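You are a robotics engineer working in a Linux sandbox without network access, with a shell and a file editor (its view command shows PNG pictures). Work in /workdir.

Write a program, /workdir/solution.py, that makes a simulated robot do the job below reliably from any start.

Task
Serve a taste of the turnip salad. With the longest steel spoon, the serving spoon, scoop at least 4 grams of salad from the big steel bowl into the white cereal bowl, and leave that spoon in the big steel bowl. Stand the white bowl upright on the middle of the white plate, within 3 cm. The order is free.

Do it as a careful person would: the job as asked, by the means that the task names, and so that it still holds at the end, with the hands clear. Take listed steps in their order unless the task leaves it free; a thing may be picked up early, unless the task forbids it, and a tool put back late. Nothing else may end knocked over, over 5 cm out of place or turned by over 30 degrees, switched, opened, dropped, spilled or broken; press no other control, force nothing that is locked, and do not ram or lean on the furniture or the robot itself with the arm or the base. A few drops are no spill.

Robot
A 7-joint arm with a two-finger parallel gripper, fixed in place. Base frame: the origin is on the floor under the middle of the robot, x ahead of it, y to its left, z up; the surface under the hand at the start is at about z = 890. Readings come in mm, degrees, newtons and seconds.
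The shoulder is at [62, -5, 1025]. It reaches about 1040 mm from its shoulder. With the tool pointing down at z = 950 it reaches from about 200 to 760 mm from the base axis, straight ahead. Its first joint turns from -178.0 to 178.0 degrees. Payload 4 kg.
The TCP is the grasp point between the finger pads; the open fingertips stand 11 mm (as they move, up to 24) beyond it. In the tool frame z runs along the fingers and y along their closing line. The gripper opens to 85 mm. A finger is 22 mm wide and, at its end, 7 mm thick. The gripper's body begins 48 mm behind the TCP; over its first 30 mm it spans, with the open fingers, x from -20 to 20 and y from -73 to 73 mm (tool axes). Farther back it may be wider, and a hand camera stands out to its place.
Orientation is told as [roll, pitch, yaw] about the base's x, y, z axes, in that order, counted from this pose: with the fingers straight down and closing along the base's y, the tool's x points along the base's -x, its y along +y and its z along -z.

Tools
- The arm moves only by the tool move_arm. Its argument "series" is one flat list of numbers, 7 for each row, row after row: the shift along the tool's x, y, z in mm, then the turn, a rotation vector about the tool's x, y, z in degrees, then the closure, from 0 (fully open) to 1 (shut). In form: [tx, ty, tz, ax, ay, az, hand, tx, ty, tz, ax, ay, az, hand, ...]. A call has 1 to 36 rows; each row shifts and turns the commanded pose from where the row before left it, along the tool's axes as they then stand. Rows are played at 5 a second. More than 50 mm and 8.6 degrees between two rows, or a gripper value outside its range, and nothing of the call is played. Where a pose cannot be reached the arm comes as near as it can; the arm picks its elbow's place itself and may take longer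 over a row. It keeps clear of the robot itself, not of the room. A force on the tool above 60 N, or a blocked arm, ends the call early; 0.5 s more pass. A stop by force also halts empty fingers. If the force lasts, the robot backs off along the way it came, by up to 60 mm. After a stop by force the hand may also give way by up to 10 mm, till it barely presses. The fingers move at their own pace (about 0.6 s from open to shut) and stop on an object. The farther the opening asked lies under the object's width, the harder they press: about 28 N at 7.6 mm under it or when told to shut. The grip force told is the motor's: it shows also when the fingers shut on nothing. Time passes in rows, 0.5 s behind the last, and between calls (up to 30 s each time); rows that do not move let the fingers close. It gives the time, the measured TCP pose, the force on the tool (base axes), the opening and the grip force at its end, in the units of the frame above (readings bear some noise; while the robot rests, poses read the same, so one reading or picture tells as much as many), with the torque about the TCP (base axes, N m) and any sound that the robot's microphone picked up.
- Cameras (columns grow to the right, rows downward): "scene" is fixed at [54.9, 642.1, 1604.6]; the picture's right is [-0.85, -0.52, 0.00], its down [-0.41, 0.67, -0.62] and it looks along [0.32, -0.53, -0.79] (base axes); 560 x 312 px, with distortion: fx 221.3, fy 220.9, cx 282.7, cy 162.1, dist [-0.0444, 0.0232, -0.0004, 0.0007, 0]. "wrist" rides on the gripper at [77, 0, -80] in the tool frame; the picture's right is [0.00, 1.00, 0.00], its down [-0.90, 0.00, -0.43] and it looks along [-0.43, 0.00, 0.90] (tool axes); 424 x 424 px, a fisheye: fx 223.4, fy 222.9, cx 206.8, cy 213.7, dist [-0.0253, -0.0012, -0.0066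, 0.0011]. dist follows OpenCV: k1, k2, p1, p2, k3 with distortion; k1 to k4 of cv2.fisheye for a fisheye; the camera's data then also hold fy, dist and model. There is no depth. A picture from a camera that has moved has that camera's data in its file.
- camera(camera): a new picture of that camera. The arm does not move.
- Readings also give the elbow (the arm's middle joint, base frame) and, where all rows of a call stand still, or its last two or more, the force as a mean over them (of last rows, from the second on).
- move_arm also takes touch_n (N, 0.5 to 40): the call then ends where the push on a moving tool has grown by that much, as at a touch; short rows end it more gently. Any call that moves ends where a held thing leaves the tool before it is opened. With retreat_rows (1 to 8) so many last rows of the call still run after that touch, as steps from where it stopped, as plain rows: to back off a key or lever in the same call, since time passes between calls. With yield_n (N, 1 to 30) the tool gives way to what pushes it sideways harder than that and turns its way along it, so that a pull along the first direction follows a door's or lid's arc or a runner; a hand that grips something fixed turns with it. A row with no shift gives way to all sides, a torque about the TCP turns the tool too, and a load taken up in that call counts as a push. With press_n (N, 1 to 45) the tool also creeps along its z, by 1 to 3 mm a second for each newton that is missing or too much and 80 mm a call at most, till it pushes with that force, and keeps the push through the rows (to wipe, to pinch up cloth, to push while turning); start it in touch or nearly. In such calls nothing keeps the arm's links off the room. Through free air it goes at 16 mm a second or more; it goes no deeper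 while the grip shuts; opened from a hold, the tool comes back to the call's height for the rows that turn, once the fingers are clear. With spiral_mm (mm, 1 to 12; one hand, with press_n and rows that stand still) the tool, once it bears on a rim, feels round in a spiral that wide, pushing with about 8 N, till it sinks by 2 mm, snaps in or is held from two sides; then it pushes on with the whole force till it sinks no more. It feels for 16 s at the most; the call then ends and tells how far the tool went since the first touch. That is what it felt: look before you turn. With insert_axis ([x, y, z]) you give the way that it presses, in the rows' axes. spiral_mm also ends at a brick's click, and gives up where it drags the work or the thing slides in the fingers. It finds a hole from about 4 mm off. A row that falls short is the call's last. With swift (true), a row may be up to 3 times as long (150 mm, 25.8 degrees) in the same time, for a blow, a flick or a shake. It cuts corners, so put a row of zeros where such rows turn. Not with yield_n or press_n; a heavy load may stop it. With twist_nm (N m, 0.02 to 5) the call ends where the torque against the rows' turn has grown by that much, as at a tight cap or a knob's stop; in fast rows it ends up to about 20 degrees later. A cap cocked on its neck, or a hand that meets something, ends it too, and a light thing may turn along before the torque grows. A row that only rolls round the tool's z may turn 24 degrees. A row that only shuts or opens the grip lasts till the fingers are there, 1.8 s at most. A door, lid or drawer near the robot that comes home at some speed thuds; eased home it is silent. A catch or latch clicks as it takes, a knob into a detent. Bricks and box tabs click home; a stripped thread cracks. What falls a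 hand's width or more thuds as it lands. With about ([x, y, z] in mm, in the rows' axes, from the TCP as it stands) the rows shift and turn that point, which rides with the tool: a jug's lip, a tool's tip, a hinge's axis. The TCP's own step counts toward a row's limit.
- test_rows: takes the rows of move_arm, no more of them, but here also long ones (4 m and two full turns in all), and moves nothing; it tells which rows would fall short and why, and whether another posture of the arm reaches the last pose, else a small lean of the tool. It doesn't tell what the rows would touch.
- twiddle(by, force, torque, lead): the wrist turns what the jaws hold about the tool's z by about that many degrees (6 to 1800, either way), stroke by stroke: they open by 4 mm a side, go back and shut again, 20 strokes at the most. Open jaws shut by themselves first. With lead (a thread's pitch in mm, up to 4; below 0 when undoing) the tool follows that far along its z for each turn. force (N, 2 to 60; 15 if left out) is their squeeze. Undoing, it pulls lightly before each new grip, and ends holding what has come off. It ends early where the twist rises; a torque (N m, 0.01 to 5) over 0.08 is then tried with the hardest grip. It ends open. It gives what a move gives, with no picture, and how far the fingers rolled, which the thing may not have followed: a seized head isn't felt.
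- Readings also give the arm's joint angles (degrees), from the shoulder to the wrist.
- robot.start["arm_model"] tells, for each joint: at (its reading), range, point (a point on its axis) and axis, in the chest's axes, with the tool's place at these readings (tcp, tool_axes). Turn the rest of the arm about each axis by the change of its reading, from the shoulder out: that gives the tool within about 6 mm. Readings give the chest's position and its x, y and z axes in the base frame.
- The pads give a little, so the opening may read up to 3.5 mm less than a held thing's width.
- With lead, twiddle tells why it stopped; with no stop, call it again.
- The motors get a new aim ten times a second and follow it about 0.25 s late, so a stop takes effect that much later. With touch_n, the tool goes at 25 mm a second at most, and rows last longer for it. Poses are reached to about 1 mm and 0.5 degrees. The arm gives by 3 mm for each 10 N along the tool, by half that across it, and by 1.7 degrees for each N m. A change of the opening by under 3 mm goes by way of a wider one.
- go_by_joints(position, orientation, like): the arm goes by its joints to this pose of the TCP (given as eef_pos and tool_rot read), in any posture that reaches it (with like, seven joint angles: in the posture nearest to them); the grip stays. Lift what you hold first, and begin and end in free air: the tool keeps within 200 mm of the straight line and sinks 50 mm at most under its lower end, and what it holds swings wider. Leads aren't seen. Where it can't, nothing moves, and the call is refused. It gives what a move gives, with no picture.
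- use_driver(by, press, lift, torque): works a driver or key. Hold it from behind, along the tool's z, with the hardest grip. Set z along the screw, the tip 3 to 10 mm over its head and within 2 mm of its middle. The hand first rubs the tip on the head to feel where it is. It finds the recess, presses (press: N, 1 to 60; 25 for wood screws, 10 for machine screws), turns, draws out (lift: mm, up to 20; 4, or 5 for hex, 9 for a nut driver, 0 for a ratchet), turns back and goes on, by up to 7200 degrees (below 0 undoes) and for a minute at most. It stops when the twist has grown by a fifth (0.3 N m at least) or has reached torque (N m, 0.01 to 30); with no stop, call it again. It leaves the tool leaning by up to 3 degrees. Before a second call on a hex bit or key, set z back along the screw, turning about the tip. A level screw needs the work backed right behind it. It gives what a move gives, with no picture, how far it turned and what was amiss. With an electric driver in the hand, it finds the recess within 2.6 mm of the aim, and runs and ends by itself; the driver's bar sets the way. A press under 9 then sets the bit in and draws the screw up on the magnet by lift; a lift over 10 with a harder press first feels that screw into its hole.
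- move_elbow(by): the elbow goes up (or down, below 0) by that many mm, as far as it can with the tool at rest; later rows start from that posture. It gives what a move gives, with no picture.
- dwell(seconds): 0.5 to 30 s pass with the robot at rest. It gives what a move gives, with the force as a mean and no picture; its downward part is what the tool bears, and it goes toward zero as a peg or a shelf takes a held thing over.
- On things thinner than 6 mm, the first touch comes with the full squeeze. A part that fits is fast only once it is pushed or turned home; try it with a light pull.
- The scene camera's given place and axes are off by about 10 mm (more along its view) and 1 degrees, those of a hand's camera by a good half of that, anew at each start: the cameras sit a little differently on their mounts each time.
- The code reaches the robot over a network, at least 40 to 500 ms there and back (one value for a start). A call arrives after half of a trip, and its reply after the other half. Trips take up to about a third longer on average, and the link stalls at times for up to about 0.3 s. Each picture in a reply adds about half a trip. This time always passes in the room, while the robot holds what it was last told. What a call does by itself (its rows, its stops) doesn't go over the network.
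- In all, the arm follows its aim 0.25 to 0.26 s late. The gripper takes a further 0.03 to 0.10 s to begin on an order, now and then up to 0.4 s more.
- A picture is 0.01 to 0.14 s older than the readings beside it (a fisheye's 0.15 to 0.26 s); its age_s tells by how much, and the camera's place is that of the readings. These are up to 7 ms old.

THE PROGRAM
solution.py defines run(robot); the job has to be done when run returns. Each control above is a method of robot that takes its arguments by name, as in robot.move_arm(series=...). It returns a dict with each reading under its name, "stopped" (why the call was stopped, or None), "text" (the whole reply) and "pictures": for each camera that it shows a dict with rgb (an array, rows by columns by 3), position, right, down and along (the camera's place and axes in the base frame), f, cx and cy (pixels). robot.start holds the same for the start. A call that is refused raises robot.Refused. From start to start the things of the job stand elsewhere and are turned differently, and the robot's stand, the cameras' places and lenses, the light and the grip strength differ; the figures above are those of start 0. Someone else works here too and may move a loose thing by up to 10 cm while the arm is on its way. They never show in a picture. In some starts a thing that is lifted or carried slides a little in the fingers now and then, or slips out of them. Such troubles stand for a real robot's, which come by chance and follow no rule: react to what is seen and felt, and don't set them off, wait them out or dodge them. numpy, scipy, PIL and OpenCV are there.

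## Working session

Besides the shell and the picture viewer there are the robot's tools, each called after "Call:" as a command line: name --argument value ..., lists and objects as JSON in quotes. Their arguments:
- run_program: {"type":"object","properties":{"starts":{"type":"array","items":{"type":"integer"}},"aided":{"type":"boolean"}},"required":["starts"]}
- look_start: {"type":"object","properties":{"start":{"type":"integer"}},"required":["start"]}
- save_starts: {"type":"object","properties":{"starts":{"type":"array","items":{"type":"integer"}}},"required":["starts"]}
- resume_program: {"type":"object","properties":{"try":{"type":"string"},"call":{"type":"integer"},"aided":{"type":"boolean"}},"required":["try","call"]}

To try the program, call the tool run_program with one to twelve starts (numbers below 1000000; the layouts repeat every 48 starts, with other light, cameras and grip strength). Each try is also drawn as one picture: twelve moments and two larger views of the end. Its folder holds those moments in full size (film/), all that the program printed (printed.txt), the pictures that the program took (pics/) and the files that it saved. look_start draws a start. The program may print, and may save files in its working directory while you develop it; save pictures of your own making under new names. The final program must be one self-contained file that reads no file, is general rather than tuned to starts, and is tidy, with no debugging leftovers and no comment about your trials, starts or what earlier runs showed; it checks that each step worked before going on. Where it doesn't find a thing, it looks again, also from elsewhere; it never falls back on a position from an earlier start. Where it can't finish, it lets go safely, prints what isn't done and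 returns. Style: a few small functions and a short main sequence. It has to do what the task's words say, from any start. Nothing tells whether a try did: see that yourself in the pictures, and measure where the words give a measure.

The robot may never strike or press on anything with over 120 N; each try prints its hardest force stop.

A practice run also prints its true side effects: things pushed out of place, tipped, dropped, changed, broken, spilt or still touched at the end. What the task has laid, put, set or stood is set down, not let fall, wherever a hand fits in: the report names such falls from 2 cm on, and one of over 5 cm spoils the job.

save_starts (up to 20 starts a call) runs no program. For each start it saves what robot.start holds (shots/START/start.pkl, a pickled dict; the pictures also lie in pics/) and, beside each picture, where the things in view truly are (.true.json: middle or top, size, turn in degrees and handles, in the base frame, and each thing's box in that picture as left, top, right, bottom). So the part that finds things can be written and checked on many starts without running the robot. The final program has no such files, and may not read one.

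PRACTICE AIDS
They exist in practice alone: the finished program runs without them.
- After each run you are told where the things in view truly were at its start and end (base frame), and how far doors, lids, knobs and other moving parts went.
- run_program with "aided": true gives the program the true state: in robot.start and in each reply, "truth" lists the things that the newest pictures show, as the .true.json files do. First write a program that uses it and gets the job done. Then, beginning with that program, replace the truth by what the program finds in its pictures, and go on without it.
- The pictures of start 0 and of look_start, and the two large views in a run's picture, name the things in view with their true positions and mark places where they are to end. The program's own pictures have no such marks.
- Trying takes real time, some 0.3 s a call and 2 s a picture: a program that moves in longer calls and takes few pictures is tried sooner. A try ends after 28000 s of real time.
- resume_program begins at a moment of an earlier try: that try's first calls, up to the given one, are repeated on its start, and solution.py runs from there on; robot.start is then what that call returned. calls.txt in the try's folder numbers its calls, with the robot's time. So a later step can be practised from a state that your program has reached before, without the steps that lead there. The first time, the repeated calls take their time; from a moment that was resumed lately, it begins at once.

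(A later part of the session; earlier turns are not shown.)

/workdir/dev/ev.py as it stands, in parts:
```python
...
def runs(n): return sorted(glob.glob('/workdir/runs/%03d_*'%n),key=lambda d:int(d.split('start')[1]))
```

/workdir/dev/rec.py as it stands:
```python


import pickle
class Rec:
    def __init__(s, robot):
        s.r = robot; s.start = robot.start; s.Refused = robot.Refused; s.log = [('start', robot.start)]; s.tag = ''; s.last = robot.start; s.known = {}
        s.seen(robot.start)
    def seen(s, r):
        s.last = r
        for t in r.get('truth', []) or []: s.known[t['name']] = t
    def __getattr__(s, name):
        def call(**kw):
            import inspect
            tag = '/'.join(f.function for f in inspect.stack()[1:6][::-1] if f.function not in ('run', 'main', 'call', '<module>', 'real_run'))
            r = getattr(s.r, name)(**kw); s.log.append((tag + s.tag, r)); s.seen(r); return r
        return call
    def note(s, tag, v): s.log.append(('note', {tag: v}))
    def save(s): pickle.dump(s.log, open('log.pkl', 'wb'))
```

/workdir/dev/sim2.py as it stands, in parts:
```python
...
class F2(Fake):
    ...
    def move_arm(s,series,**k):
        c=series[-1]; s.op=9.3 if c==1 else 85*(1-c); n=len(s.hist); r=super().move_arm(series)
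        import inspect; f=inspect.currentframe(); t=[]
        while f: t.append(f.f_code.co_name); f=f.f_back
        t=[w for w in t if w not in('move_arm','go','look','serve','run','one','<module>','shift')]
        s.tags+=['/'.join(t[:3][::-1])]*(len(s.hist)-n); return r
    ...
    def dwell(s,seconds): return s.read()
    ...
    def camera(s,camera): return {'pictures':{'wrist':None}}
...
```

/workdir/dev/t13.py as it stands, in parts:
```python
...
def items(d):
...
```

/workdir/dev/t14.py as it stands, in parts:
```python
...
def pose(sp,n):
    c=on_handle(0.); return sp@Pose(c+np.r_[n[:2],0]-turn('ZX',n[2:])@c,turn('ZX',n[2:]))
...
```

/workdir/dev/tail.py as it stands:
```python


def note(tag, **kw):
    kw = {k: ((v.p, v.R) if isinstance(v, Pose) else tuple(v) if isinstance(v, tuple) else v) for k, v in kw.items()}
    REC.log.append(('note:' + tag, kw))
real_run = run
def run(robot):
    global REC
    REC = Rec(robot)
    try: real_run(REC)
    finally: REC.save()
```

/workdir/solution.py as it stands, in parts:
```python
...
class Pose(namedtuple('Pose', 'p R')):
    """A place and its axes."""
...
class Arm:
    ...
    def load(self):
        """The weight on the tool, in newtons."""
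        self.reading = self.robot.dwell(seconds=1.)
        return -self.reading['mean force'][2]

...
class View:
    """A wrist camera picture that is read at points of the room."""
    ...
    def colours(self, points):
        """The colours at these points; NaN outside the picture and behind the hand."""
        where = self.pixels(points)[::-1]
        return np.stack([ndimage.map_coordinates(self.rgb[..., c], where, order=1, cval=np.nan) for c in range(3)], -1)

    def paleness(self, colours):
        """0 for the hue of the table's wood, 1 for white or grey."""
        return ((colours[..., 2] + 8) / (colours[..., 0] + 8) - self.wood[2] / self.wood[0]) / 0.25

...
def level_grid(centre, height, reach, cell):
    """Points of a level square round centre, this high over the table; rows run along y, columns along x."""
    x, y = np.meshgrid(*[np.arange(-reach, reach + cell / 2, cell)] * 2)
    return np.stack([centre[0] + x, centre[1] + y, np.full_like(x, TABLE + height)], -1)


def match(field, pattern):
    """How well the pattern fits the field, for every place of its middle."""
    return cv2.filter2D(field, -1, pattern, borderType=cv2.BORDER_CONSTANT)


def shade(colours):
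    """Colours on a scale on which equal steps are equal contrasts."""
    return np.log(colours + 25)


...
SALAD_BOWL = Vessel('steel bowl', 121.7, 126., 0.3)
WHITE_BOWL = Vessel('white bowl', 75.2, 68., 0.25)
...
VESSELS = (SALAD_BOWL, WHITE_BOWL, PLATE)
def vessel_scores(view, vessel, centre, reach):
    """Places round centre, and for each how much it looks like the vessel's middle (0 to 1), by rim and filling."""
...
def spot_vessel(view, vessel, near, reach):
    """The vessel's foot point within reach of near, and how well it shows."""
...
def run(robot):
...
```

View /workdir/dev/out/all_355.png

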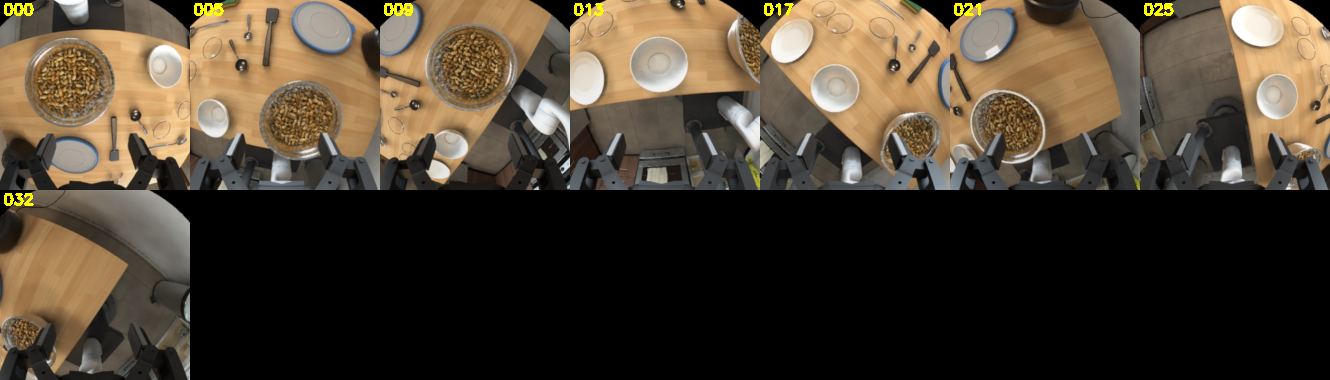

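View /workdir/dev/out/all_363.png

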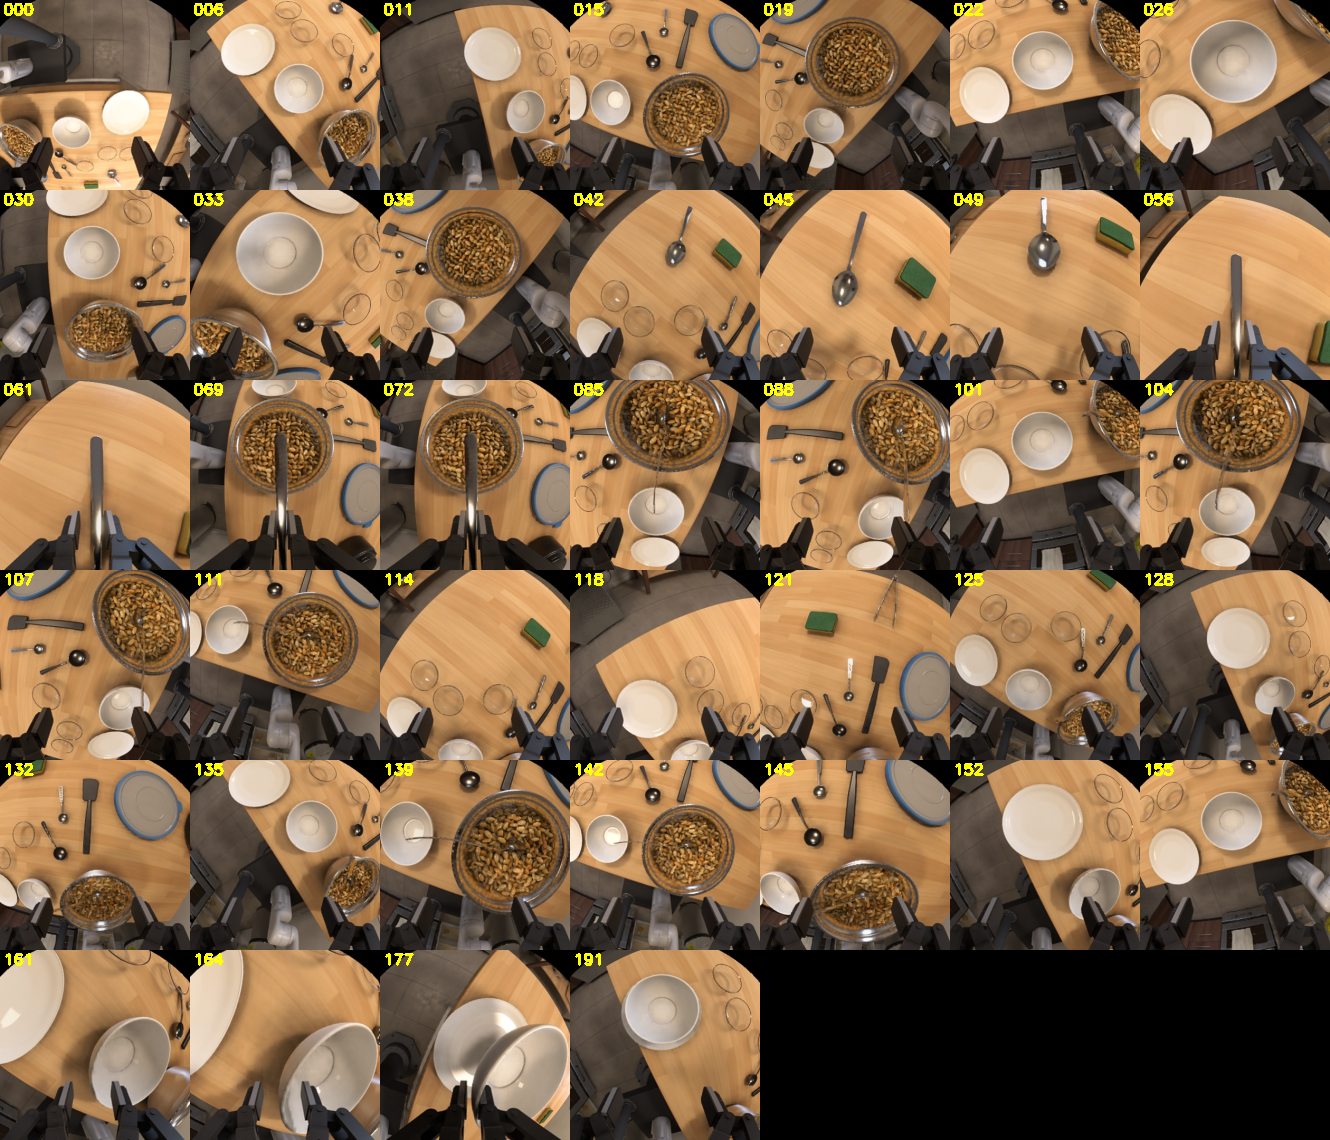

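```bash
cd /workdir/dev; cp ../solution.py sol_026.py; cat > fv.py <<'EOF'
"""Views from the pictures of a final-build run."""
import sys, glob, json
import numpy as np, cv2
sys.path.insert(0, '/workdir')
def picture(path):
    d = json.load(open(path[:-4] + '.json'))
    d['rgb'] = cv2.imread(path)[..., ::-1].copy()
    return d
def view(S, run, start, n, opening=85, mount=None):
    return S.View(picture(f'/workdir/runs/{run}_start{start}/pics/{n:03d}_wrist.png'), mount or S.Pose(np.zeros(3), np.eye(3)), opening)
EOF
cat > t60.py <<'EOF'
from fv import *
import solution as S
from scipy import ndimage
for n in (5, 9, 17, 21):
    v = view(S, '027', 355, n)
    print(n, 'wood', v.wood.round(), [(np.round(p[:2]).tolist(), round(float(s), 2)) for p, s in (S.spot_vessel(v, ves, v.pose.p, 420) for ves in S.VESSELS)])
    c = np.array([349., -6., 890.])
    grid = S.level_grid(c, 126, 130, 3.)
    col = v.colours(grid)
    down, across = np.gradient(ndimage.gaussian_filter(S.shade(col), (0.6, 0.6, 0), truncate=2), axis=(0, 1))
    e = np.nan_to_num(((across + 1j * down) ** 2).sum(-1)); e /= np.abs(e) + 0.05 ** 2
    disc = np.linalg.norm((grid - c)[..., :2], axis=-1) < 0.85 * 121.7
    print('   texture', (ndimage.uniform_filter(np.abs(e), 5) > 0.6)[disc].mean().round(2), 'warm', (v.paleness(col) < 0.6)[disc].mean().round(2), 'median pale', np.nanmedian(v.paleness(col)[disc]).round(2))
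EOF
python t60.py; python - <<'EOF'
import cv2, numpy as np
a = [cv2.resize(cv2.imread(f'/workdir/runs/027_start{s}/pics/{n:03d}_wrist.png')[0:300, 62:362], (450, 450), interpolation=cv2.INTER_CUBIC) for s, n in ((355, 9), (355, 5), (363, 72), (363, 85), (363, 88), (363, 104))]
cv2.imwrite('/workdir/dev/out/a.png', np.vstack([np.hstack(a[:3]), np.hstack(a[3:])]))
EOF
sed -n 55,92p ../runs/027_start363/calls.txt | tr '\n' ';'; ls ../runs/027_start363/film
```

```text
5 wood [179. 140.  93.] [([354.0, -14.0], 0.32), ([282.0, 292.0], 0.44), ([678.0, -25.0], 0.47)]
   texture 0.73 warm 0.68 median pale -0.13
9 wood [167. 131.  87.] [([347.0, -9.0], 0.4), ([284.0, 301.0], 0.48), ([672.0, -24.0], 0.43)]
   texture 1.0 warm 0.85 median pale -0.16
17 wood [196. 154. 103.] [([605.0, 105.0], 0.06), ([276.0, 304.0], 0.59), ([283.0, 565.0], 0.74)]
   texture 0.02 warm 0.02 median pale 0.8
21 wood [160. 123.  80.] [([343.0, -6.0], 0.22), ([667.0, -86.0], 0.39), ([677.0, -52.0], 0.45)]
   texture 0.47 warm 0.41 median pale -0.06
55 97.3 s move_arm;56 97.5 s camera;57 99.6 s move_arm;58 102.8 s move_arm;59 107.0 s move_arm;60 108.7 s move_arm;61 110.5 s move_arm;62 112.3 s move_arm;63 120.2 s move_arm;64 122.4 s move_arm;65 123.2 s move_arm;66 123.3 s camera;67 125.3 s move_arm;68 126.1 s move_arm;69 126.2 s camera;70 137.7 s move_arm;71 139.4 s move_arm;72 142.2 s move_arm;73 143.8 s move_arm;74 145.4 s move_arm;75 147.0 s move_arm;76 148.6 s move_arm;77 152.7 s move_arm;78 153.5 s move_arm;79 153.6 s camera;80 156.7 s move_arm;81 157.6 s move_arm;82 157.7 s camera;83 159.9 s move_arm;84 160.7 s move_arm;85 160.8 s camera;86 175.4 s move_arm;87 176.3 s move_arm;88 176.4 s camera;89 181.8 s move_arm;90 182.6 s move_arm;91 182.7 s camera;92 186.2 s move_arm;00_0s.png
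01_17s.png
02_38s.png
03_58s.png
04_75s.png
05_95s.png
06_120s.png
07_153s.png
08_197s.png
09_219s.png
10_259s.png
11_292s.png
```

View /workdir/dev/out/a.png

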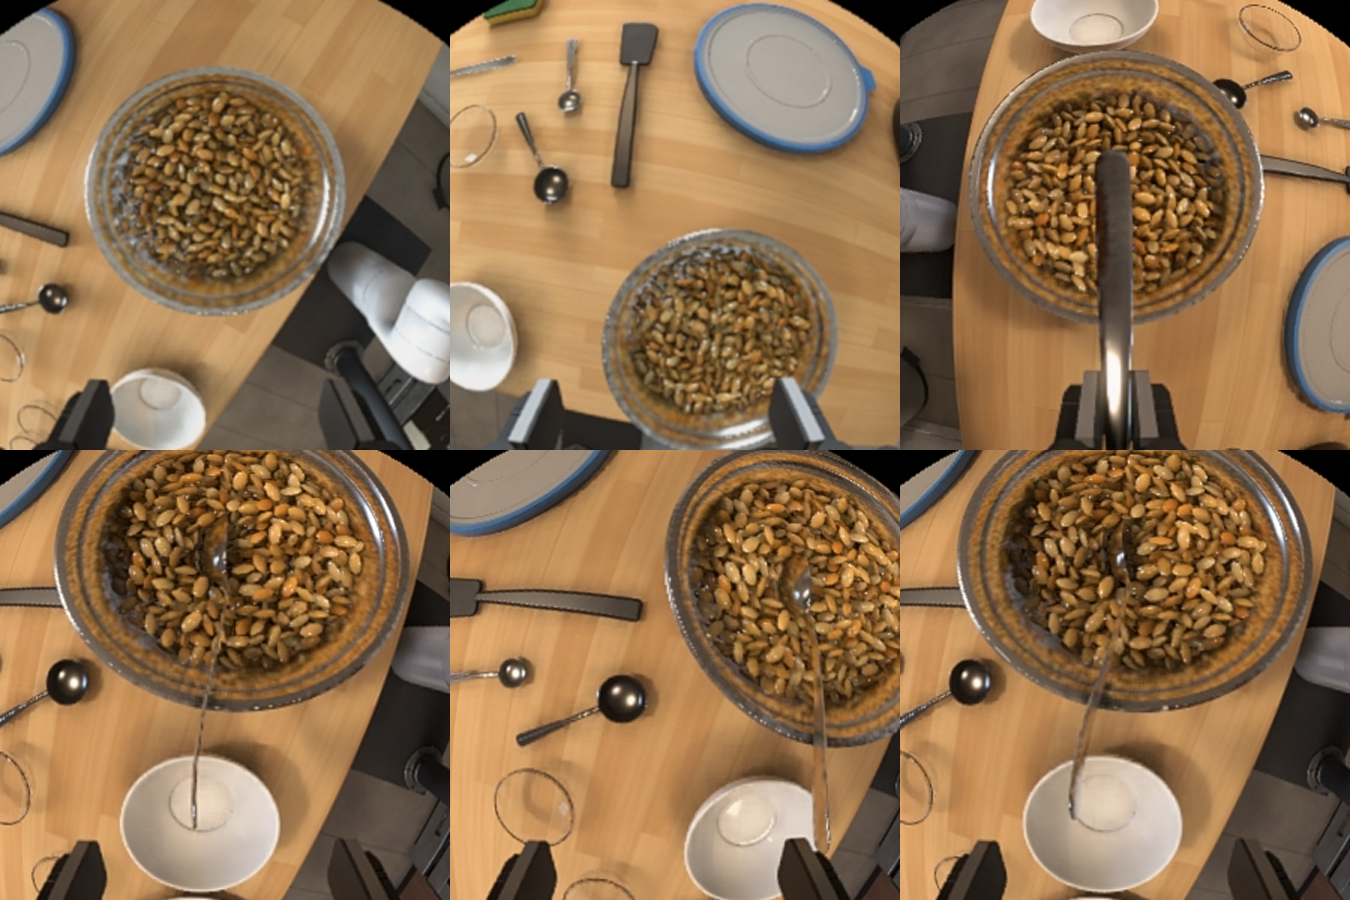

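```bash
cd /workdir; cat > dev/probe.py <<'EOF'
def run(robot):
    print({k: robot.start[k] for k in ('time_s', 'eef_pos', 'tool_rot', 'opening', 'force', 'stopped') if k in robot.start})
    robot.camera(camera='wrist')
    robot.camera(camera='scene')
EOF
cp dev/probe.py solution.py; cat dev/build.sh dev/final.sh; wc -l dev/p?_*.py
```

```text
cd /workdir/dev; cat p[0-9]_*.py rec.py tail.py > ../solution.py; cd ..; python -c "import solution"
cd /workdir/dev; cat p[0-9]_*.py | grep -v -E '^\s+note\(' > ../solution.py; cd ..; python -c "import solution"; rm -rf __pycache__
  189 dev/p1_base.py
  145 dev/p2_see.py
  190 dev/p3_spoon.py
  467 dev/p4_steps.py
  991 total
```

Call:
resume_program --try "027_start363" --call 73 --aided true

```text
start 363: the program ran to its end; ended at 146 s after 2 calls; force stops 0; side effects: serving spoon is still touched; picture: runs/028_start363/film.png
truly, at the start (base frame, mm): serving spoon middle [767.0, 506.0, 901.0], turned -157.0 degrees; steel salad bowl middle [368.0, 28.0, 953.0], turned 90.0 degrees; cereal bowl middle [320.0, 270.0, 924.0], turned 90.0 degrees; side plate middle [263.0, 490.0, 900.0], turned 82.0 degrees
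truly, at the end (base frame, mm): serving spoon middle [359.0, 84.0, 994.0], turned -79.0 degrees; steel salad bowl middle [368.0, 28.0, 953.0], turned 90.0 degrees; cereal bowl middle [320.0, 270.0, 924.0], turned 90.0 degrees; side plate middle [263.0, 490.0, 900.0], turned 82.0 degrees; measuring tablespoon middle [532.0, 213.0, 900.0], turned 38.0 degrees; small glass prep bowl middle [549.0, 311.0, 913.0], turned 170.0 degrees; black spatula middle [628.0, 107.0, 896.0], turned 6.0 degrees; measuring teaspoon middle [659.0, 198.0, 897.0], turned 15.0 degrees; small glass prep bowl middle [453.0, 420.0, 913.0], turned 90.0 degrees; salad bowl lid middle [728.0, -99.0, 900.0], turned -70.0 degrees; small glass prep bowl middle [464.0, 523.0, 913.0], turned 130.0 degrees
truly, parts that move: processor spindle turns from 0 (shut) to 360 (open) degrees: 0 at the start, 0 to 0 on the way, 0 at the end
{'time_s': 145.4, 'eef_pos': [353.3, 107.1, 999.4], 'tool_rot': [0.0, -6.8, 91.3], 'opening': 2.1, 'force': [0.3, 0.0, 0.1], 'stopped': None}
```

Call:
resume_program --try "027_start363" --call 71

```text
start 363: the program ran to its end; ended at 141 s after 2 calls; force stops 0; side effects: none; picture: runs/029_start363/film.png
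truly, at the start (base frame, mm): serving spoon middle [767.0, 506.0, 901.0], turned -157.0 degrees; steel salad bowl middle [368.0, 28.0, 953.0], turned 90.0 degrees; cereal bowl middle [320.0, 270.0, 924.0], turned 90.0 degrees; side plate middle [263.0, 490.0, 900.0], turned 82.0 degrees
truly, at the end (base frame, mm): serving spoon middle [364.0, 85.0, 994.0], turned -76.0 degrees; steel salad bowl middle [368.0, 28.0, 953.0], turned 90.0 degrees; cereal bowl middle [320.0, 270.0, 924.0], turned 90.0 degrees; side plate middle [263.0, 490.0, 900.0], turned 82.0 degrees; measuring tablespoon middle [532.0, 213.0, 900.0], turned 38.0 degrees; small glass prep bowl middle [549.0, 311.0, 913.0], turned 170.0 degrees; black spatula middle [628.0, 107.0, 896.0], turned 6.0 degrees; measuring teaspoon middle [659.0, 198.0, 897.0], turned 15.0 degrees; small glass prep bowl middle [453.0, 420.0, 913.0], turned 90.0 degrees; salad bowl lid middle [728.0, -99.0, 900.0], turned -70.0 degrees
truly, parts that move: processor spindle turns from 0 (shut) to 360 (open) degrees: 0 at the start, 0 to 0 on the way, 0 at the end
{'time_s': 141.0, 'eef_pos': [352.6, 102.2, 1053.4], 'tool_rot': [0.1, -6.7, 91.1], 'opening': 40.5, 'force': [-0.2, -0.2, 0.1], 'stopped': None}
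```

Call:
resume_program --try "027_start363" --call 69

```text
start 363: the program ran to its end; ended at 128 s after 2 calls; force stops 0; side effects: none; picture: runs/030_start363/film.png
truly, at the start (base frame, mm): serving spoon middle [767.0, 506.0, 901.0], turned -157.0 degrees; steel salad bowl middle [368.0, 28.0, 953.0], turned 90.0 degrees; cereal bowl middle [320.0, 270.0, 924.0], turned 90.0 degrees; side plate middle [263.0, 490.0, 900.0], turned 82.0 degrees
truly, at the end (base frame, mm): serving spoon middle [364.0, 85.0, 994.0], turned -76.0 degrees; steel salad bowl middle [368.0, 28.0, 953.0], turned 90.0 degrees; cereal bowl middle [320.0, 270.0, 924.0], turned 90.0 degrees; side plate middle [263.0, 490.0, 900.0], turned 82.0 degrees; measuring tablespoon middle [532.0, 213.0, 900.0], turned 38.0 degrees; small glass prep bowl middle [549.0, 311.0, 913.0], turned 170.0 degrees; measuring teaspoon middle [659.0, 198.0, 897.0], turned 15.0 degrees; black spatula middle [628.0, 107.0, 896.0], turned 6.0 degrees; small glass prep bowl middle [453.0, 420.0, 913.0], turned 90.0 degrees; small glass prep bowl middle [464.0, 523.0, 913.0], turned 130.0 degrees
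truly, parts that move: processor spindle turns from 0 (shut) to 360 (open) degrees: 0 at the start, 0 to 0 on the way, 0 at the end
{'time_s': 127.9, 'eef_pos': [444.7, 191.6, 1134.7], 'tool_rot': [0.2, 4.9, 107.9], 'opening': 85.0, 'force': [0.4, -0.3, -0.6], 'stopped': None}
```

```bash
cd /workdir; sh dev/final.sh; cmp solution.py dev/sol_026.py && echo restored; ls runs | tail -3; ls runs/028_start363/pics | tail -5; cat dev/rec.py dev/tail.py; grep -n 'note(' dev/p?_*.py
```

```text
restored
028_start363
029_start363
030_start363
093_wrist.json
093_wrist.png
094_scene.json
094_scene.png


import pickle
class Rec:
    def __init__(s, robot):
        s.r = robot; s.start = robot.start; s.Refused = robot.Refused; s.log = [('start', robot.start)]; s.tag = ''; s.last = robot.start; s.known = {}
        s.seen(robot.start)
    def seen(s, r):
        s.last = r
        for t in r.get('truth', []) or []: s.known[t['name']] = t
    def __getattr__(s, name):
        def call(**kw):
            import inspect
            tag = '/'.join(f.function for f in inspect.stack()[1:6][::-1] if f.function not in ('run', 'main', 'call', '<module>', 'real_run'))
            r = getattr(s.r, name)(**kw); s.log.append((tag + s.tag, r)); s.seen(r); return r
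        return call
    def note(s, tag, v): s.log.append(('note', {tag: v}))
    def save(s): pickle.dump(s.log, open('log.pkl', 'wb'))


def note(tag, **kw):
    kw = {k: ((v.p, v.R) if isinstance(v, Pose) else tuple(v) if isinstance(v, tuple) else v) for k, v in kw.items()}
    REC.log.append(('note:' + tag, kw))
real_run = run
def run(robot):
    global REC
    REC = Rec(robot)
    try: real_run(REC)
    finally: REC.save()
dev/p4_steps.py:58:        note('calib', mount=mount, misfit=misfit)
dev/p4_steps.py:68:    note('stands', vessel=vessel.name, place=place, score=score)
dev/p4_steps.py:81:        note('locate', vessel=vessel.name, place=places[vessel], score=score)
dev/p4_steps.py:102:                note('spoon', spoon=spoon, score=score)
dev/p4_steps.py:125:    note('still', spoon=seen, off=np.linalg.norm(seen.p - spoon.p), score=score)
dev/p4_steps.py:142:    note('gripped')
dev/p4_steps.py:150:    note('plan', grip=grip, place=goal)
dev/p4_steps.py:158:        note('slid')
dev/p4_steps.py:167:    note('roll', spoon=spoon, roll=spoon_roll(view, spoon))
dev/p4_steps.py:180:        note('up')
dev/p4_steps.py:209:        note('grip', grip=grip)
dev/p4_steps.py:238:    note('regauge', spoon=spoon, score=score, was=tipped(0, 0))
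dev/p4_steps.py:275:                note('laid', spoon=arm.measured @ held, tip=(arm.measured @ held).at(TIP)[2] - TABLE)
dev/p4_steps.py:293:    note('resting', spoon=spoon, score=score)
dev/p4_steps.py:307:    note('regripped')
dev/p4_steps.py:330:            note('poured')
dev/p4_steps.py:340:    note('area', area=covered.sum())
dev/p4_steps.py:359:            note('SLIPPED')
dev/p4_steps.py:395:    note('bowl up')
dev/p4_steps.py:421:        note('carried', left=len(path))
dev/p4_steps.py:444:            note('off', off=np.linalg.norm(places[WHITE_BOWL] - places[PLATE]), score=score)
dev/p4_steps.py:455:        note('survey', places={v.name: p for v, p in places.items()})
```

```bash
cd /workdir; sed -n 50,69p runs/027_start363/calls.txt | tr '\n' ';'; cat > dev/probe.py <<'EOF'
def show(r):
    print({k: r[k] for k in ('time_s', 'eef_pos', 'tool_rot', 'opening', 'force', 'stopped') if k in r})
def run(robot):
    show(robot.start)
    robot.camera(camera='wrist')
    show(robot.move_arm(series=[0, 0, 0, 0, 0, 0, 1 - 36 / 85] * 3))
    robot.camera(camera='wrist')
    show(robot.dwell(seconds=2))
    robot.camera(camera='wrist')
EOF
cp dev/probe.py solution.py
```

```text
50 86.8 s move_arm;51 94.6 s move_arm;52 95.4 s move_arm;53 95.5 s camera;54 96.5 s move_arm;55 97.3 s move_arm;56 97.5 s camera;57 99.6 s move_arm;58 102.8 s move_arm;59 107.0 s move_arm;60 108.7 s move_arm;61 110.5 s move_arm;62 112.3 s move_arm;63 120.2 s move_arm;64 122.4 s move_arm;65 123.2 s move_arm;66 123.3 s camera;67 125.3 s move_arm;68 126.1 s move_arm;69 126.2 s camera;
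```

Call:
resume_program --try "027_start363" --call 59

```text
start 363: the program ran to its end; ended at 114 s after 5 calls; force stops 0; side effects: none; picture: runs/031_start363/film.png
truly, at the start (base frame, mm): serving spoon middle [767.0, 506.0, 901.0], turned -157.0 degrees; steel salad bowl middle [368.0, 28.0, 953.0], turned 90.0 degrees; cereal bowl middle [320.0, 270.0, 924.0], turned 90.0 degrees; side plate middle [263.0, 490.0, 900.0], turned 82.0 degrees
truly, at the end (base frame, mm): serving spoon middle [363.0, 85.0, 994.0], turned -76.0 degrees; steel salad bowl middle [368.0, 28.0, 953.0], turned 90.0 degrees; cereal bowl middle [320.0, 270.0, 924.0], turned 90.0 degrees; side plate middle [263.0, 490.0, 900.0], turned 82.0 degrees; measuring tablespoon middle [532.0, 213.0, 900.0], turned 38.0 degrees; black spatula middle [628.0, 107.0, 896.0], turned 6.0 degrees; small glass prep bowl middle [549.0, 311.0, 913.0], turned 170.0 degrees; measuring teaspoon middle [659.0, 198.0, 897.0], turned 15.0 degrees; small glass prep bowl middle [453.0, 420.0, 913.0], turned 90.0 degrees; salad bowl lid middle [728.0, -99.0, 900.0], turned -70.0 degrees
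truly, parts that move: processor spindle turns from 0 (shut) to 360 (open) degrees: 0 at the start, 0 to 0 on the way, 0 at the end
{'time_s': 108.7, 'eef_pos': [358.5, 77.5, 1014.4], 'tool_rot': [0.6, 61.7, -83.1], 'opening': 2.9, 'force': [-0.4, -0.2, -0.4], 'stopped': "stopped in row 19: the force on the tool changed by as much as was asked; the commanded pose now lies on the row's line, as far along as the tool got"}
{'time_s': 110.7, 'eef_pos': [358.6, 77.5, 1014.4], 'tool_rot': [0.6, 61.8, -83.1], 'opening': 35.8, 'force': [0.2, -0.7, -0.7], 'stopped': None}
{'time_s': 113.5, 'eef_pos': [358.6, 77.5, 1014.4], 'tool_rot': [0.6, 61.8, -83.1], 'opening': 35.8, 'force': [-0.7, 0.1, -0.1], 'stopped': None}
```

```bash
cd /workdir; sh dev/final.sh; cmp solution.py dev/sol_026.py && echo restored; ls runs/031_start363/pics | grep png | tail -6; python - <<'EOF'
import cv2, numpy as np, glob
ps = sorted(glob.glob('/workdir/runs/031_start363/pics/*_wrist.png'))[-4:]
a = [cv2.resize(cv2.imread(p)[40:424, 20:404], (340, 340), interpolation=cv2.INTER_AREA) for p in ps]
cv2.imwrite('/workdir/dev/out/a.png', np.hstack(a))
EOF
```

```text
restored
076_wrist.png
079_wrist.png
081_wrist.png
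```

View /workdir/dev/out/a.png

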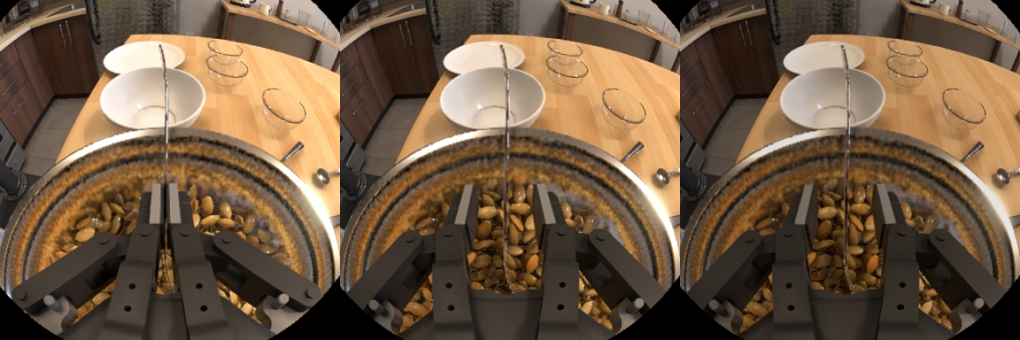

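```bash
cd /workdir/dev; cat > t61.py <<'EOF'
import pickle, glob
for f in sorted(glob.glob('/workdir/runs/0*/log.pkl')):
    run = int(f.split('/')[-2][:3])
    if run < 17: continue
    try: log = pickle.load(open(f, 'rb'))
    except Exception as e: continue
    out, prev = [], 85
    lays = []
    for i, (tag, r) in enumerate(log):
        if tag.startswith('note:laid'):
            lays.append(round(prev, 1))
        if tag.startswith('note') or 'opening' not in r: continue
        o = r['opening']
        if 1.5 < o < 6.5 and not (1.5 < prev < 6.5) and 'slide' not in tag and 'plate' not in tag:
            out.append(f"{'/'.join(tag.split('/')[-3:])}:{prev:.0f}->{o:.1f}")
        prev = o
    if out or any(l < 6.5 for l in lays): print(f.split('/')[-2], lays, out)
print(len([f for f in glob.glob('/workdir/runs/0*/log.pkl') if int(f.split('/')[-2][:3]) >= 17]))
EOF
python t61.py
```

```text
017_start170 [11.0, 9.4] ['fetch_spoon/lift_spoon/go:11->2.9']
022_start265 [2.2] ['look/travel/go:11->2.2']
54
```

```bash
cd /workdir/dev; cat > t62.py <<'EOF'
"""Collect wrist views with the true places of the vessels, from the recorded runs."""
import pickle, glob, re
import numpy as np
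from fv import *
rows = []
for f in sorted(glob.glob('/workdir/runs/0*/log.pkl')):
    run = int(f.split('/')[-2][:3])
    if run < 19: continue
    log = pickle.load(open(f, 'rb'))
    known = {}
    for tag, r in log:
        if tag.startswith('note'): continue
        for t in r.get('truth', []) or []: known[t['name']] = t
        if 'wrist' in r.get('pictures', {}) and tag != 'start' and ('survey' in tag or 'locate' in tag):
            rows.append((f.split('/')[-2], tag, r['pictures']['wrist'], {k: np.array(v['middle']) for k, v in known.items() if k in ('steel salad bowl', 'cereal bowl', 'side plate')}))
print(len(rows), len({r[0] for r in rows}))
pickle.dump(rows, open('out/vviews.pkl', 'wb'))
from collections import Counter
print(Counter(r[1] for r in rows).most_common(12))
EOF
python t62.py; ls ../shots | wc -l
```

```text
48Traceback (most recent call last):
  File "/workdir/dev/t62.py", line 15, in <module>
    rows.append((f.split('/')[-2], tag, r['pictures']['wrist'], {k: np.array(v['middle']) for k, v in known.items() if k in ('steel salad bowl', 'cereal bowl', 'side plate')}))
                                                                             ~^^^^^^^^^^
KeyError: 'middle'
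```

```bash
cd /workdir/dev; python - <<'EOF'
import pickle, glob
log = pickle.load(open(sorted(glob.glob('/workdir/runs/024*/log.pkl'))[0], 'rb'))
print(log[0][1]['truth'][:2])
EOF
cat p2_see.py | sed -n 60,100p
```

```text
[{'name': 'serving spoon', 'centre': [669.0, 565.0, 901.0], 'size': [268.0, 57.0, 21.0], 'yaw': -75.0, 'tilt': 0, 'foot_top_z': [890.0, 912.0], 'handles': [[659.0, 601.0, 900.0]]}, {'name': 'steel salad bowl', 'centre': [302.0, -6.0, 953.0], 'size': [244.0, 242.0, 126.0], 'yaw': -140.0, 'tilt': 0, 'foot_top_z': [890.0, 1016.0]}]
    """Colours on a scale on which equal steps are equal contrasts."""
    return np.log(colours + 25)


# ---------------------------------------------------------------- bowls and plate

# slant: from how far aside, for each mm of height, the near rim still shows against the table.
Vessel = namedtuple('Vessel', 'name radius height slant')
SALAD_BOWL = Vessel('steel bowl', 121.7, 126., 0.3)
WHITE_BOWL = Vessel('white bowl', 75.2, 68., 0.25)
PLATE = Vessel('plate', 100.6, 20., 1.2)
VESSELS = (SALAD_BOWL, WHITE_BOWL, PLATE)


def vessel_scores(view, vessel, centre, reach):
    """Places round centre, and for each how much it looks like the vessel's middle (0 to 1), by rim and filling."""
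    cell = 3.
    grid = level_grid(centre, vessel.height, reach + vessel.radius, cell)
    colours = view.colours(grid)
    down, across = np.gradient(ndimage.gaussian_filter(shade(colours), (0.6, 0.6, 0), truncate=2), axis=(0, 1))
    edges = np.nan_to_num(((across + 1j * down) ** 2).sum(-1))
    edges /= np.abs(edges) + 0.05 ** 2
    span = np.arange(-vessel.radius // cell - 3, vessel.radius // cell + 5) * cell
    spokes = span + 1j * span[:, None]
    ring = np.exp(-((np.abs(spokes) - vessel.radius) / 3.5) ** 2 + 2j * np.angle(spokes))
    ring /= np.abs(ring).sum()
    rim = match(edges.real, ring.real) + match(edges.imag, ring.imag)
    if vessel is SALAD_BOWL:
        filling = (ndimage.uniform_filter(np.abs(edges), 5) > 0.6) & (view.paleness(colours) < 0.6)
    else:
        filling = (view.paleness(colours) > 0.5) & (colours[..., 2] > 0.85 * view.wood[2])
    disc = np.abs(spokes) < 0.85 * vessel.radius
    return grid, rim * np.clip(1.6 * match(filling.astype(float), disc / disc.sum()), 0.2, 1)


def rim_points(view, vessel, centre, band):
    """The sharpest edge within band of where the rim should be, on each of many spokes that show one."""
    spokes = heading(np.arange(0., 360., 4.))
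    radii = vessel.radius + np.arange(-band, band + 0.1, 0.4)
    middle = np.array([*centre[:2], TABLE + vessel.height])
    warmth = shade(view.colours(middle + spokes[:, None] * radii[:, None])) @ [0.5, 0, -1]
```

```bash
cd /workdir/dev; sed -i "s/v\['middle'\]/v['centre']/" t62.py; cat >> t62.py <<'EOF'
final = {340: ((336, 6), (316, 256), (265, 592)), 341: ((368, 28), (340, 255), (263, 495)), 342: ((302, -6), (246, 330), (260, 636)), 343: ((368, 28), (275, 281), (279, 623)),
 344: ((368, 28), (320, 270), (251, 496)), 345: ((368, 28), (264, 274), (290, 540)), 346: ((368, 28), (310, 270), (277, 474)), 347: ((418, 28), (320, 270), (309, 553)),
 348: ((418, 28), (353, 248), (318, 625)), 349: ((368, 78), (271, 344), (261, 677)), 350: ((333, -47), (295, 284), (268, 566)), 351: ((368, 28), (268, 268), (290, 540)),
 352: ((368, 28), (251, 263), (290, 540)), 353: ((312, 20), (287, 292), (268, 545)), 354: ((368, 28), (312, 249), (270, 484)), 355: ((349, -6), (282, 309), (290, 590)),
 356: ((368, 78), (248, 315), (290, 590)), 357: ((368, 78), (275, 309), (251, 544)), 358: ((594, -3), (389, 134), (97, 359)), 359: ((368, 28), (266, 288), (290, 540)),
 360: ((339, -71), (280, 282), (290, 540)), 361: ((368, 28), (288, 276), (290, 540)), 362: ((302, -33), (244, 216), (290, 490)), 363: ((368, 28), (320, 270), (263, 490))}
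for s, pl in final.items():
    d = glob.glob(f'/workdir/runs/02[67]_start{s}')[0]
    truth = {k: np.array([*p, 0.]) for k, p in zip(('steel salad bowl', 'cereal bowl', 'side plate'), pl)}
    for p in sorted(glob.glob(d + '/pics/*_wrist.png'))[1:14]:
        pic = picture(p)
        if pic['position'][2] < 1150 or np.hypot(*pic['position'][:2]) > 640 and s != 358: continue
        rows.append((d.split('/')[-1], 'final', pic, truth))
print(len(rows)); pickle.dump(rows, open('out/vviews.pkl', 'wb'))
EOF
python t62.py
cat > t63.py <<'EOF'
import pickle, sys
from fv import *
import solution as S
from solution import *
from multiprocessing import Pool
rows = pickle.load(open('out/vviews.pkl', 'rb'))
NAMES = ('steel salad bowl', 'cereal bowl', 'side plate')
VARIANTS = {'now': (0, 0.05), 'hue2': (2., 0.05), 'hue3': (3., 0.06), 'floor': (0, 0.035), 'hue4': (4., 0.07)}
def scores(view, vessel, centre, reach):
    cell = 3.
    grid = level_grid(centre, vessel.height, reach + vessel.radius, cell)
    colours = view.colours(grid)
    sh = ndimage.gaussian_filter(shade(colours), (0.6, 0.6, 0), truncate=2)
    down, across = np.gradient(sh, axis=(0, 1))
    g = across + 1j * down
    span = np.arange(-vessel.radius // cell - 3, vessel.radius // cell + 5) * cell
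    spokes = span + 1j * span[:, None]
    ring = np.exp(-((np.abs(spokes) - vessel.radius) / 3.5) ** 2 + 2j * np.angle(spokes)); ring /= np.abs(ring).sum()
    disc = np.abs(spokes) < 0.85 * vessel.radius
    out = {}
    for name, (gain, floor) in VARIANTS.items():
        edges = np.nan_to_num((g ** 2).sum(-1) + (gain * (g[..., 2] - g[..., 0])) ** 2)
        edges /= np.abs(edges) + floor ** 2
        rim = match(edges.real, ring.real) + match(edges.imag, ring.imag)
        if vessel is SALAD_BOWL:
            filling = (ndimage.uniform_filter(np.abs(edges), 5) > 0.6) & (view.paleness(colours) < 0.6)
        else:
            filling = (view.paleness(colours) > 0.5) & (colours[..., 2] > 0.85 * view.wood[2])
        out[name] = rim * np.clip(1.6 * match(filling.astype(float), disc / disc.sum()), 0.2, 1)
    return grid, out
def work(i):
    run, tag, pic, truth = rows[i]
    if len(truth) < 3: return []
    v = View(pic, Pose(np.zeros(3), np.eye(3)), 85)
    res = []
    for k, ves in zip(NAMES, VESSELS):
        grid, out = scores(v, ves, v.pose.p, 420)
        inside = np.linalg.norm((grid - v.pose.p)[..., :2], axis=-1) < 420
        near = np.linalg.norm((grid - truth[k])[..., :2], axis=-1) < 40
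        others = np.any([np.linalg.norm((grid - t)[..., :2], axis=-1) < 60 for t in truth.values()], axis=0)
        above = np.linalg.norm((v.pose.p - truth[k])[:2])
        for name, sc in out.items():
            res.append((run, i, ves.name, name, above, sc[near & inside].max(initial=0), sc[~others & inside].max()))
    return res
if __name__ == '__main__':
    cv2.setNumThreads(1)
    with Pool(2) as p: res = sum(p.map(work, range(len(rows)), 8), [])
    pickle.dump(res, open('out/vres.pkl', 'wb'))
EOF
time python t63.py
```

```text
577 49
[('survey/look', 173), ('stand_on_plate/locate/look_down_on/look', 165), ('serve/locate/look_down_on/look', 100), ('survey/look_down_on/look', 77), ('calibrate/locate/look_down_on/look', 49), ('stand_on_plate/locate/survey/look', 8), ('stand_on_plate/locate/survey/look_down_on/look', 5)]
798
real	4m29.393s
user	8m34.700s
sys	0m9.090s
```

```bash
cd /workdir/dev; cat > t64.py <<'EOF'
import pickle, numpy as np
res = pickle.load(open('out/vres.pkl', 'rb')); rows = pickle.load(open('out/vviews.pkl', 'rb'))
for ves in ('steel bowl', 'white bowl', 'plate'):
    print(ves)
    for name in ('now', 'floor', 'hue2', 'hue3', 'hue4'):
        r = [x for x in res if x[2] == ves and x[3] == name]
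        top = [x for x in r if x[4] < 55 and not (ves == 'plate' and np.linalg.norm((rows[x[1]][3]['cereal bowl'] - rows[x[1]][3]['side plate'])[:2]) < 100)]
        t = np.sort([x[5] for x in top]); f = np.sort([x[6] for x in r])
        print(f'  {name:6s} n={len(t)} true lowest', t[:6].round(2), 'median', np.median(t).round(2), '| false highest', f[-4:].round(2), '99%', np.percentile(f, 99).round(2))
EOF
python t64.py
```

```text
steel bowl
  now    n=137 true lowest [0.4  0.46 0.46 0.49 0.49 0.5 ] median 0.7 | false highest [0.28 0.29 0.3  0.31] 99% 0.24
  floor  n=137 true lowest [0.44 0.51 0.51 0.52 0.52 0.54] median 0.75 | false highest [0.32 0.32 0.33 0.33] 99% 0.27
  hue2   n=137 true lowest [0.47 0.6  0.61 0.61 0.61 0.63] median 0.86 | false highest [0.33 0.34 0.35 0.37] 99% 0.28
  hue3   n=137 true lowest [0.48 0.63 0.64 0.64 0.64 0.67] median 0.88 | false highest [0.34 0.34 0.35 0.39] 99% 0.27
  hue4   n=137 true lowest [0.48 0.65 0.66 0.66 0.66 0.68] median 0.88 | false highest [0.34 0.34 0.36 0.4 ] 99% 0.28
white bowl
  now    n=333 true lowest [0.47 0.49 0.53 0.55 0.56 0.57] median 0.82 | false highest [0.56 0.56 0.57 0.58] 99% 0.52
  floor  n=333 true lowest [0.53 0.53 0.6  0.61 0.62 0.63] median 0.86 | false highest [0.6  0.61 0.62 0.62] 99% 0.58
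  hue2   n=333 true lowest [0.52 0.58 0.64 0.64 0.66 0.67] median 0.92 | false highest [0.61 0.61 0.61 0.63] 99% 0.58
  hue3   n=333 true lowest [0.51 0.56 0.61 0.66 0.66 0.67] median 0.92 | false highest [0.61 0.62 0.62 0.63] 99% 0.58
  hue4   n=333 true lowest [0.5  0.56 0.59 0.65 0.66 0.69] median 0.93 | false highest [0.61 0.62 0.63 0.64] 99% 0.59
plate
  now    n=66 true lowest [0.54 0.55 0.55 0.57 0.57 0.57] median 0.74 | false highest [0.47 0.47 0.47 0.47] 99% 0.46
  floor  n=66 true lowest [0.59 0.59 0.61 0.62 0.63 0.64] median 0.8 | false highest [0.52 0.52 0.52 0.53] 99% 0.52
  hue2   n=66 true lowest [0.56 0.57 0.59 0.62 0.68 0.69] median 0.84 | false highest [0.53 0.53 0.53 0.55] 99% 0.51
  hue3   n=66 true lowest [0.55 0.57 0.59 0.62 0.69 0.7 ] median 0.86 | false highest [0.54 0.54 0.54 0.56] 99% 0.51
  hue4   n=66 true lowest [0.54 0.57 0.59 0.62 0.7  0.7 ] median 0.87 | false highest [0.54 0.55 0.55 0.57] 99% 0.52
```

```bash
cd /workdir/dev; cat > t65.py <<'EOF'
import pickle, numpy as np, cv2
res = pickle.load(open('out/vres.pkl', 'rb')); rows = pickle.load(open('out/vviews.pkl', 'rb'))
ims = []
def add(x, label):
    im = cv2.resize(rows[x[1]][2]['rgb'][0:340, 42:382, ::-1].copy(), (220, 220), interpolation=cv2.INTER_AREA)
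    cv2.putText(im, label, (3, 14), 0, 0.45, (0, 255, 255), 1); cv2.putText(im, x[0][:3] + x[0][9:] + ' ' + rows[x[1]][1][:18], (3, 210), 0, 0.4, (0, 255, 0), 1); ims.append(im)
for ves in ('steel bowl', 'white bowl', 'plate'):
    r = [x for x in res if x[2] == ves and x[3] == 'hue3']
    top = [x for x in r if x[4] < 55 and not (ves == 'plate' and np.linalg.norm((rows[x[1]][3]['cereal bowl'] - rows[x[1]][3]['side plate'])[:2]) < 100)]
    for x in sorted(top, key=lambda x: x[5])[:4]: add(x, f'{ves} true {x[5]:.2f}')
    for x in sorted(r, key=lambda x: -x[6])[:2]: add(x, f'{ves} false {x[6]:.2f}')
cv2.imwrite('out/a.png', np.vstack([np.hstack(ims[i:i + 6]) for i in range(0, 18, 6)]))
EOF
python t65.py
```

```text
(no output)
```

View /workdir/dev/out/a.png

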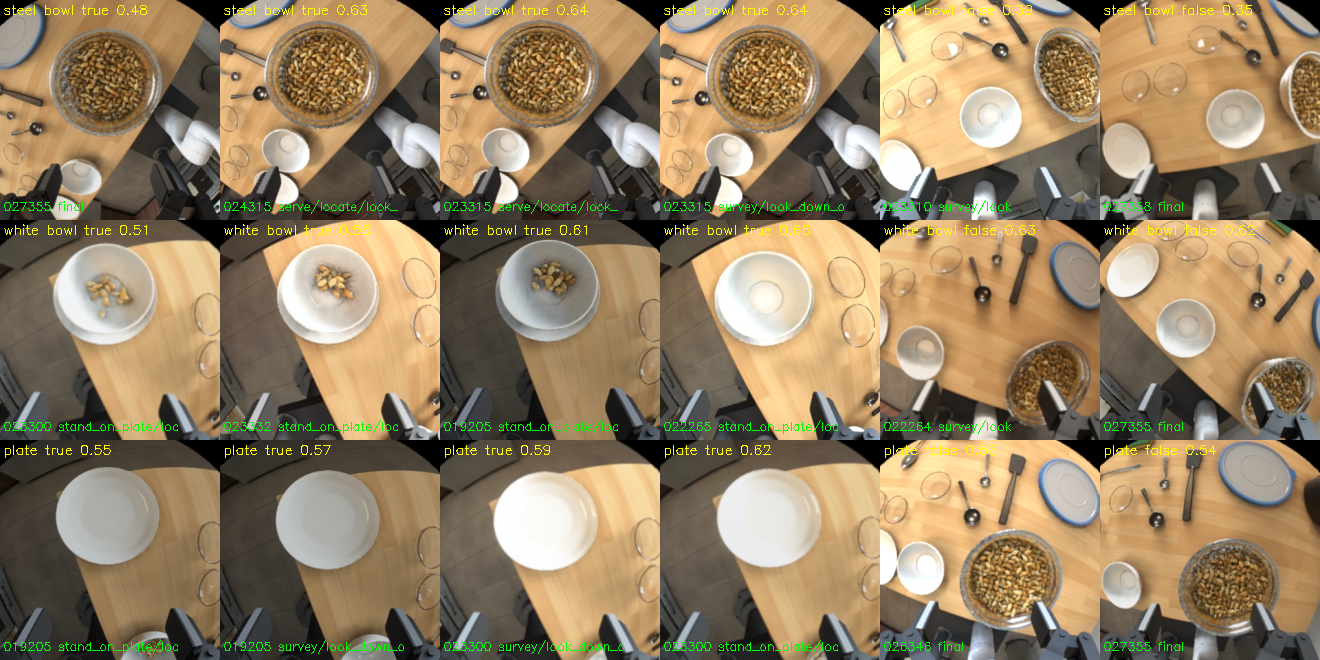

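```bash
cd /workdir/dev; cat > t66.py <<'EOF'
import pickle
from fv import *
import solution as S
v = view(S, '027', 355, 9)
for r in (112, 114, 116, 118, 120, 121.7, 124, 126):
    ves = S.SALAD_BOWL._replace(radius=r); S.SALAD_BOWL = ves
    g, sc = S.vessel_scores(v, ves, np.array([349., -6., 890.]), 30); print(r, sc.max().round(2), end='; ')
print()
v = view(S, '027', 355, 13)
for r in (70, 72, 74, 75.2, 77, 79):
    ves = S.WHITE_BOWL._replace(radius=r)
    g, sc = S.vessel_scores(v, ves, np.array([282., 309., 890.]), 30); print(r, sc.max().round(2), end='; ')
EOF
python t66.py
```

```text
112 0.78; 114 0.77; 116 0.69; 118 0.53; 120 0.42; 121.7 0.4; 124 0.38; 126 0.35; 
70 0.84; 72 0.77; 74 0.58; 75.2 0.49; 77 0.43; 79 0.41; 
```

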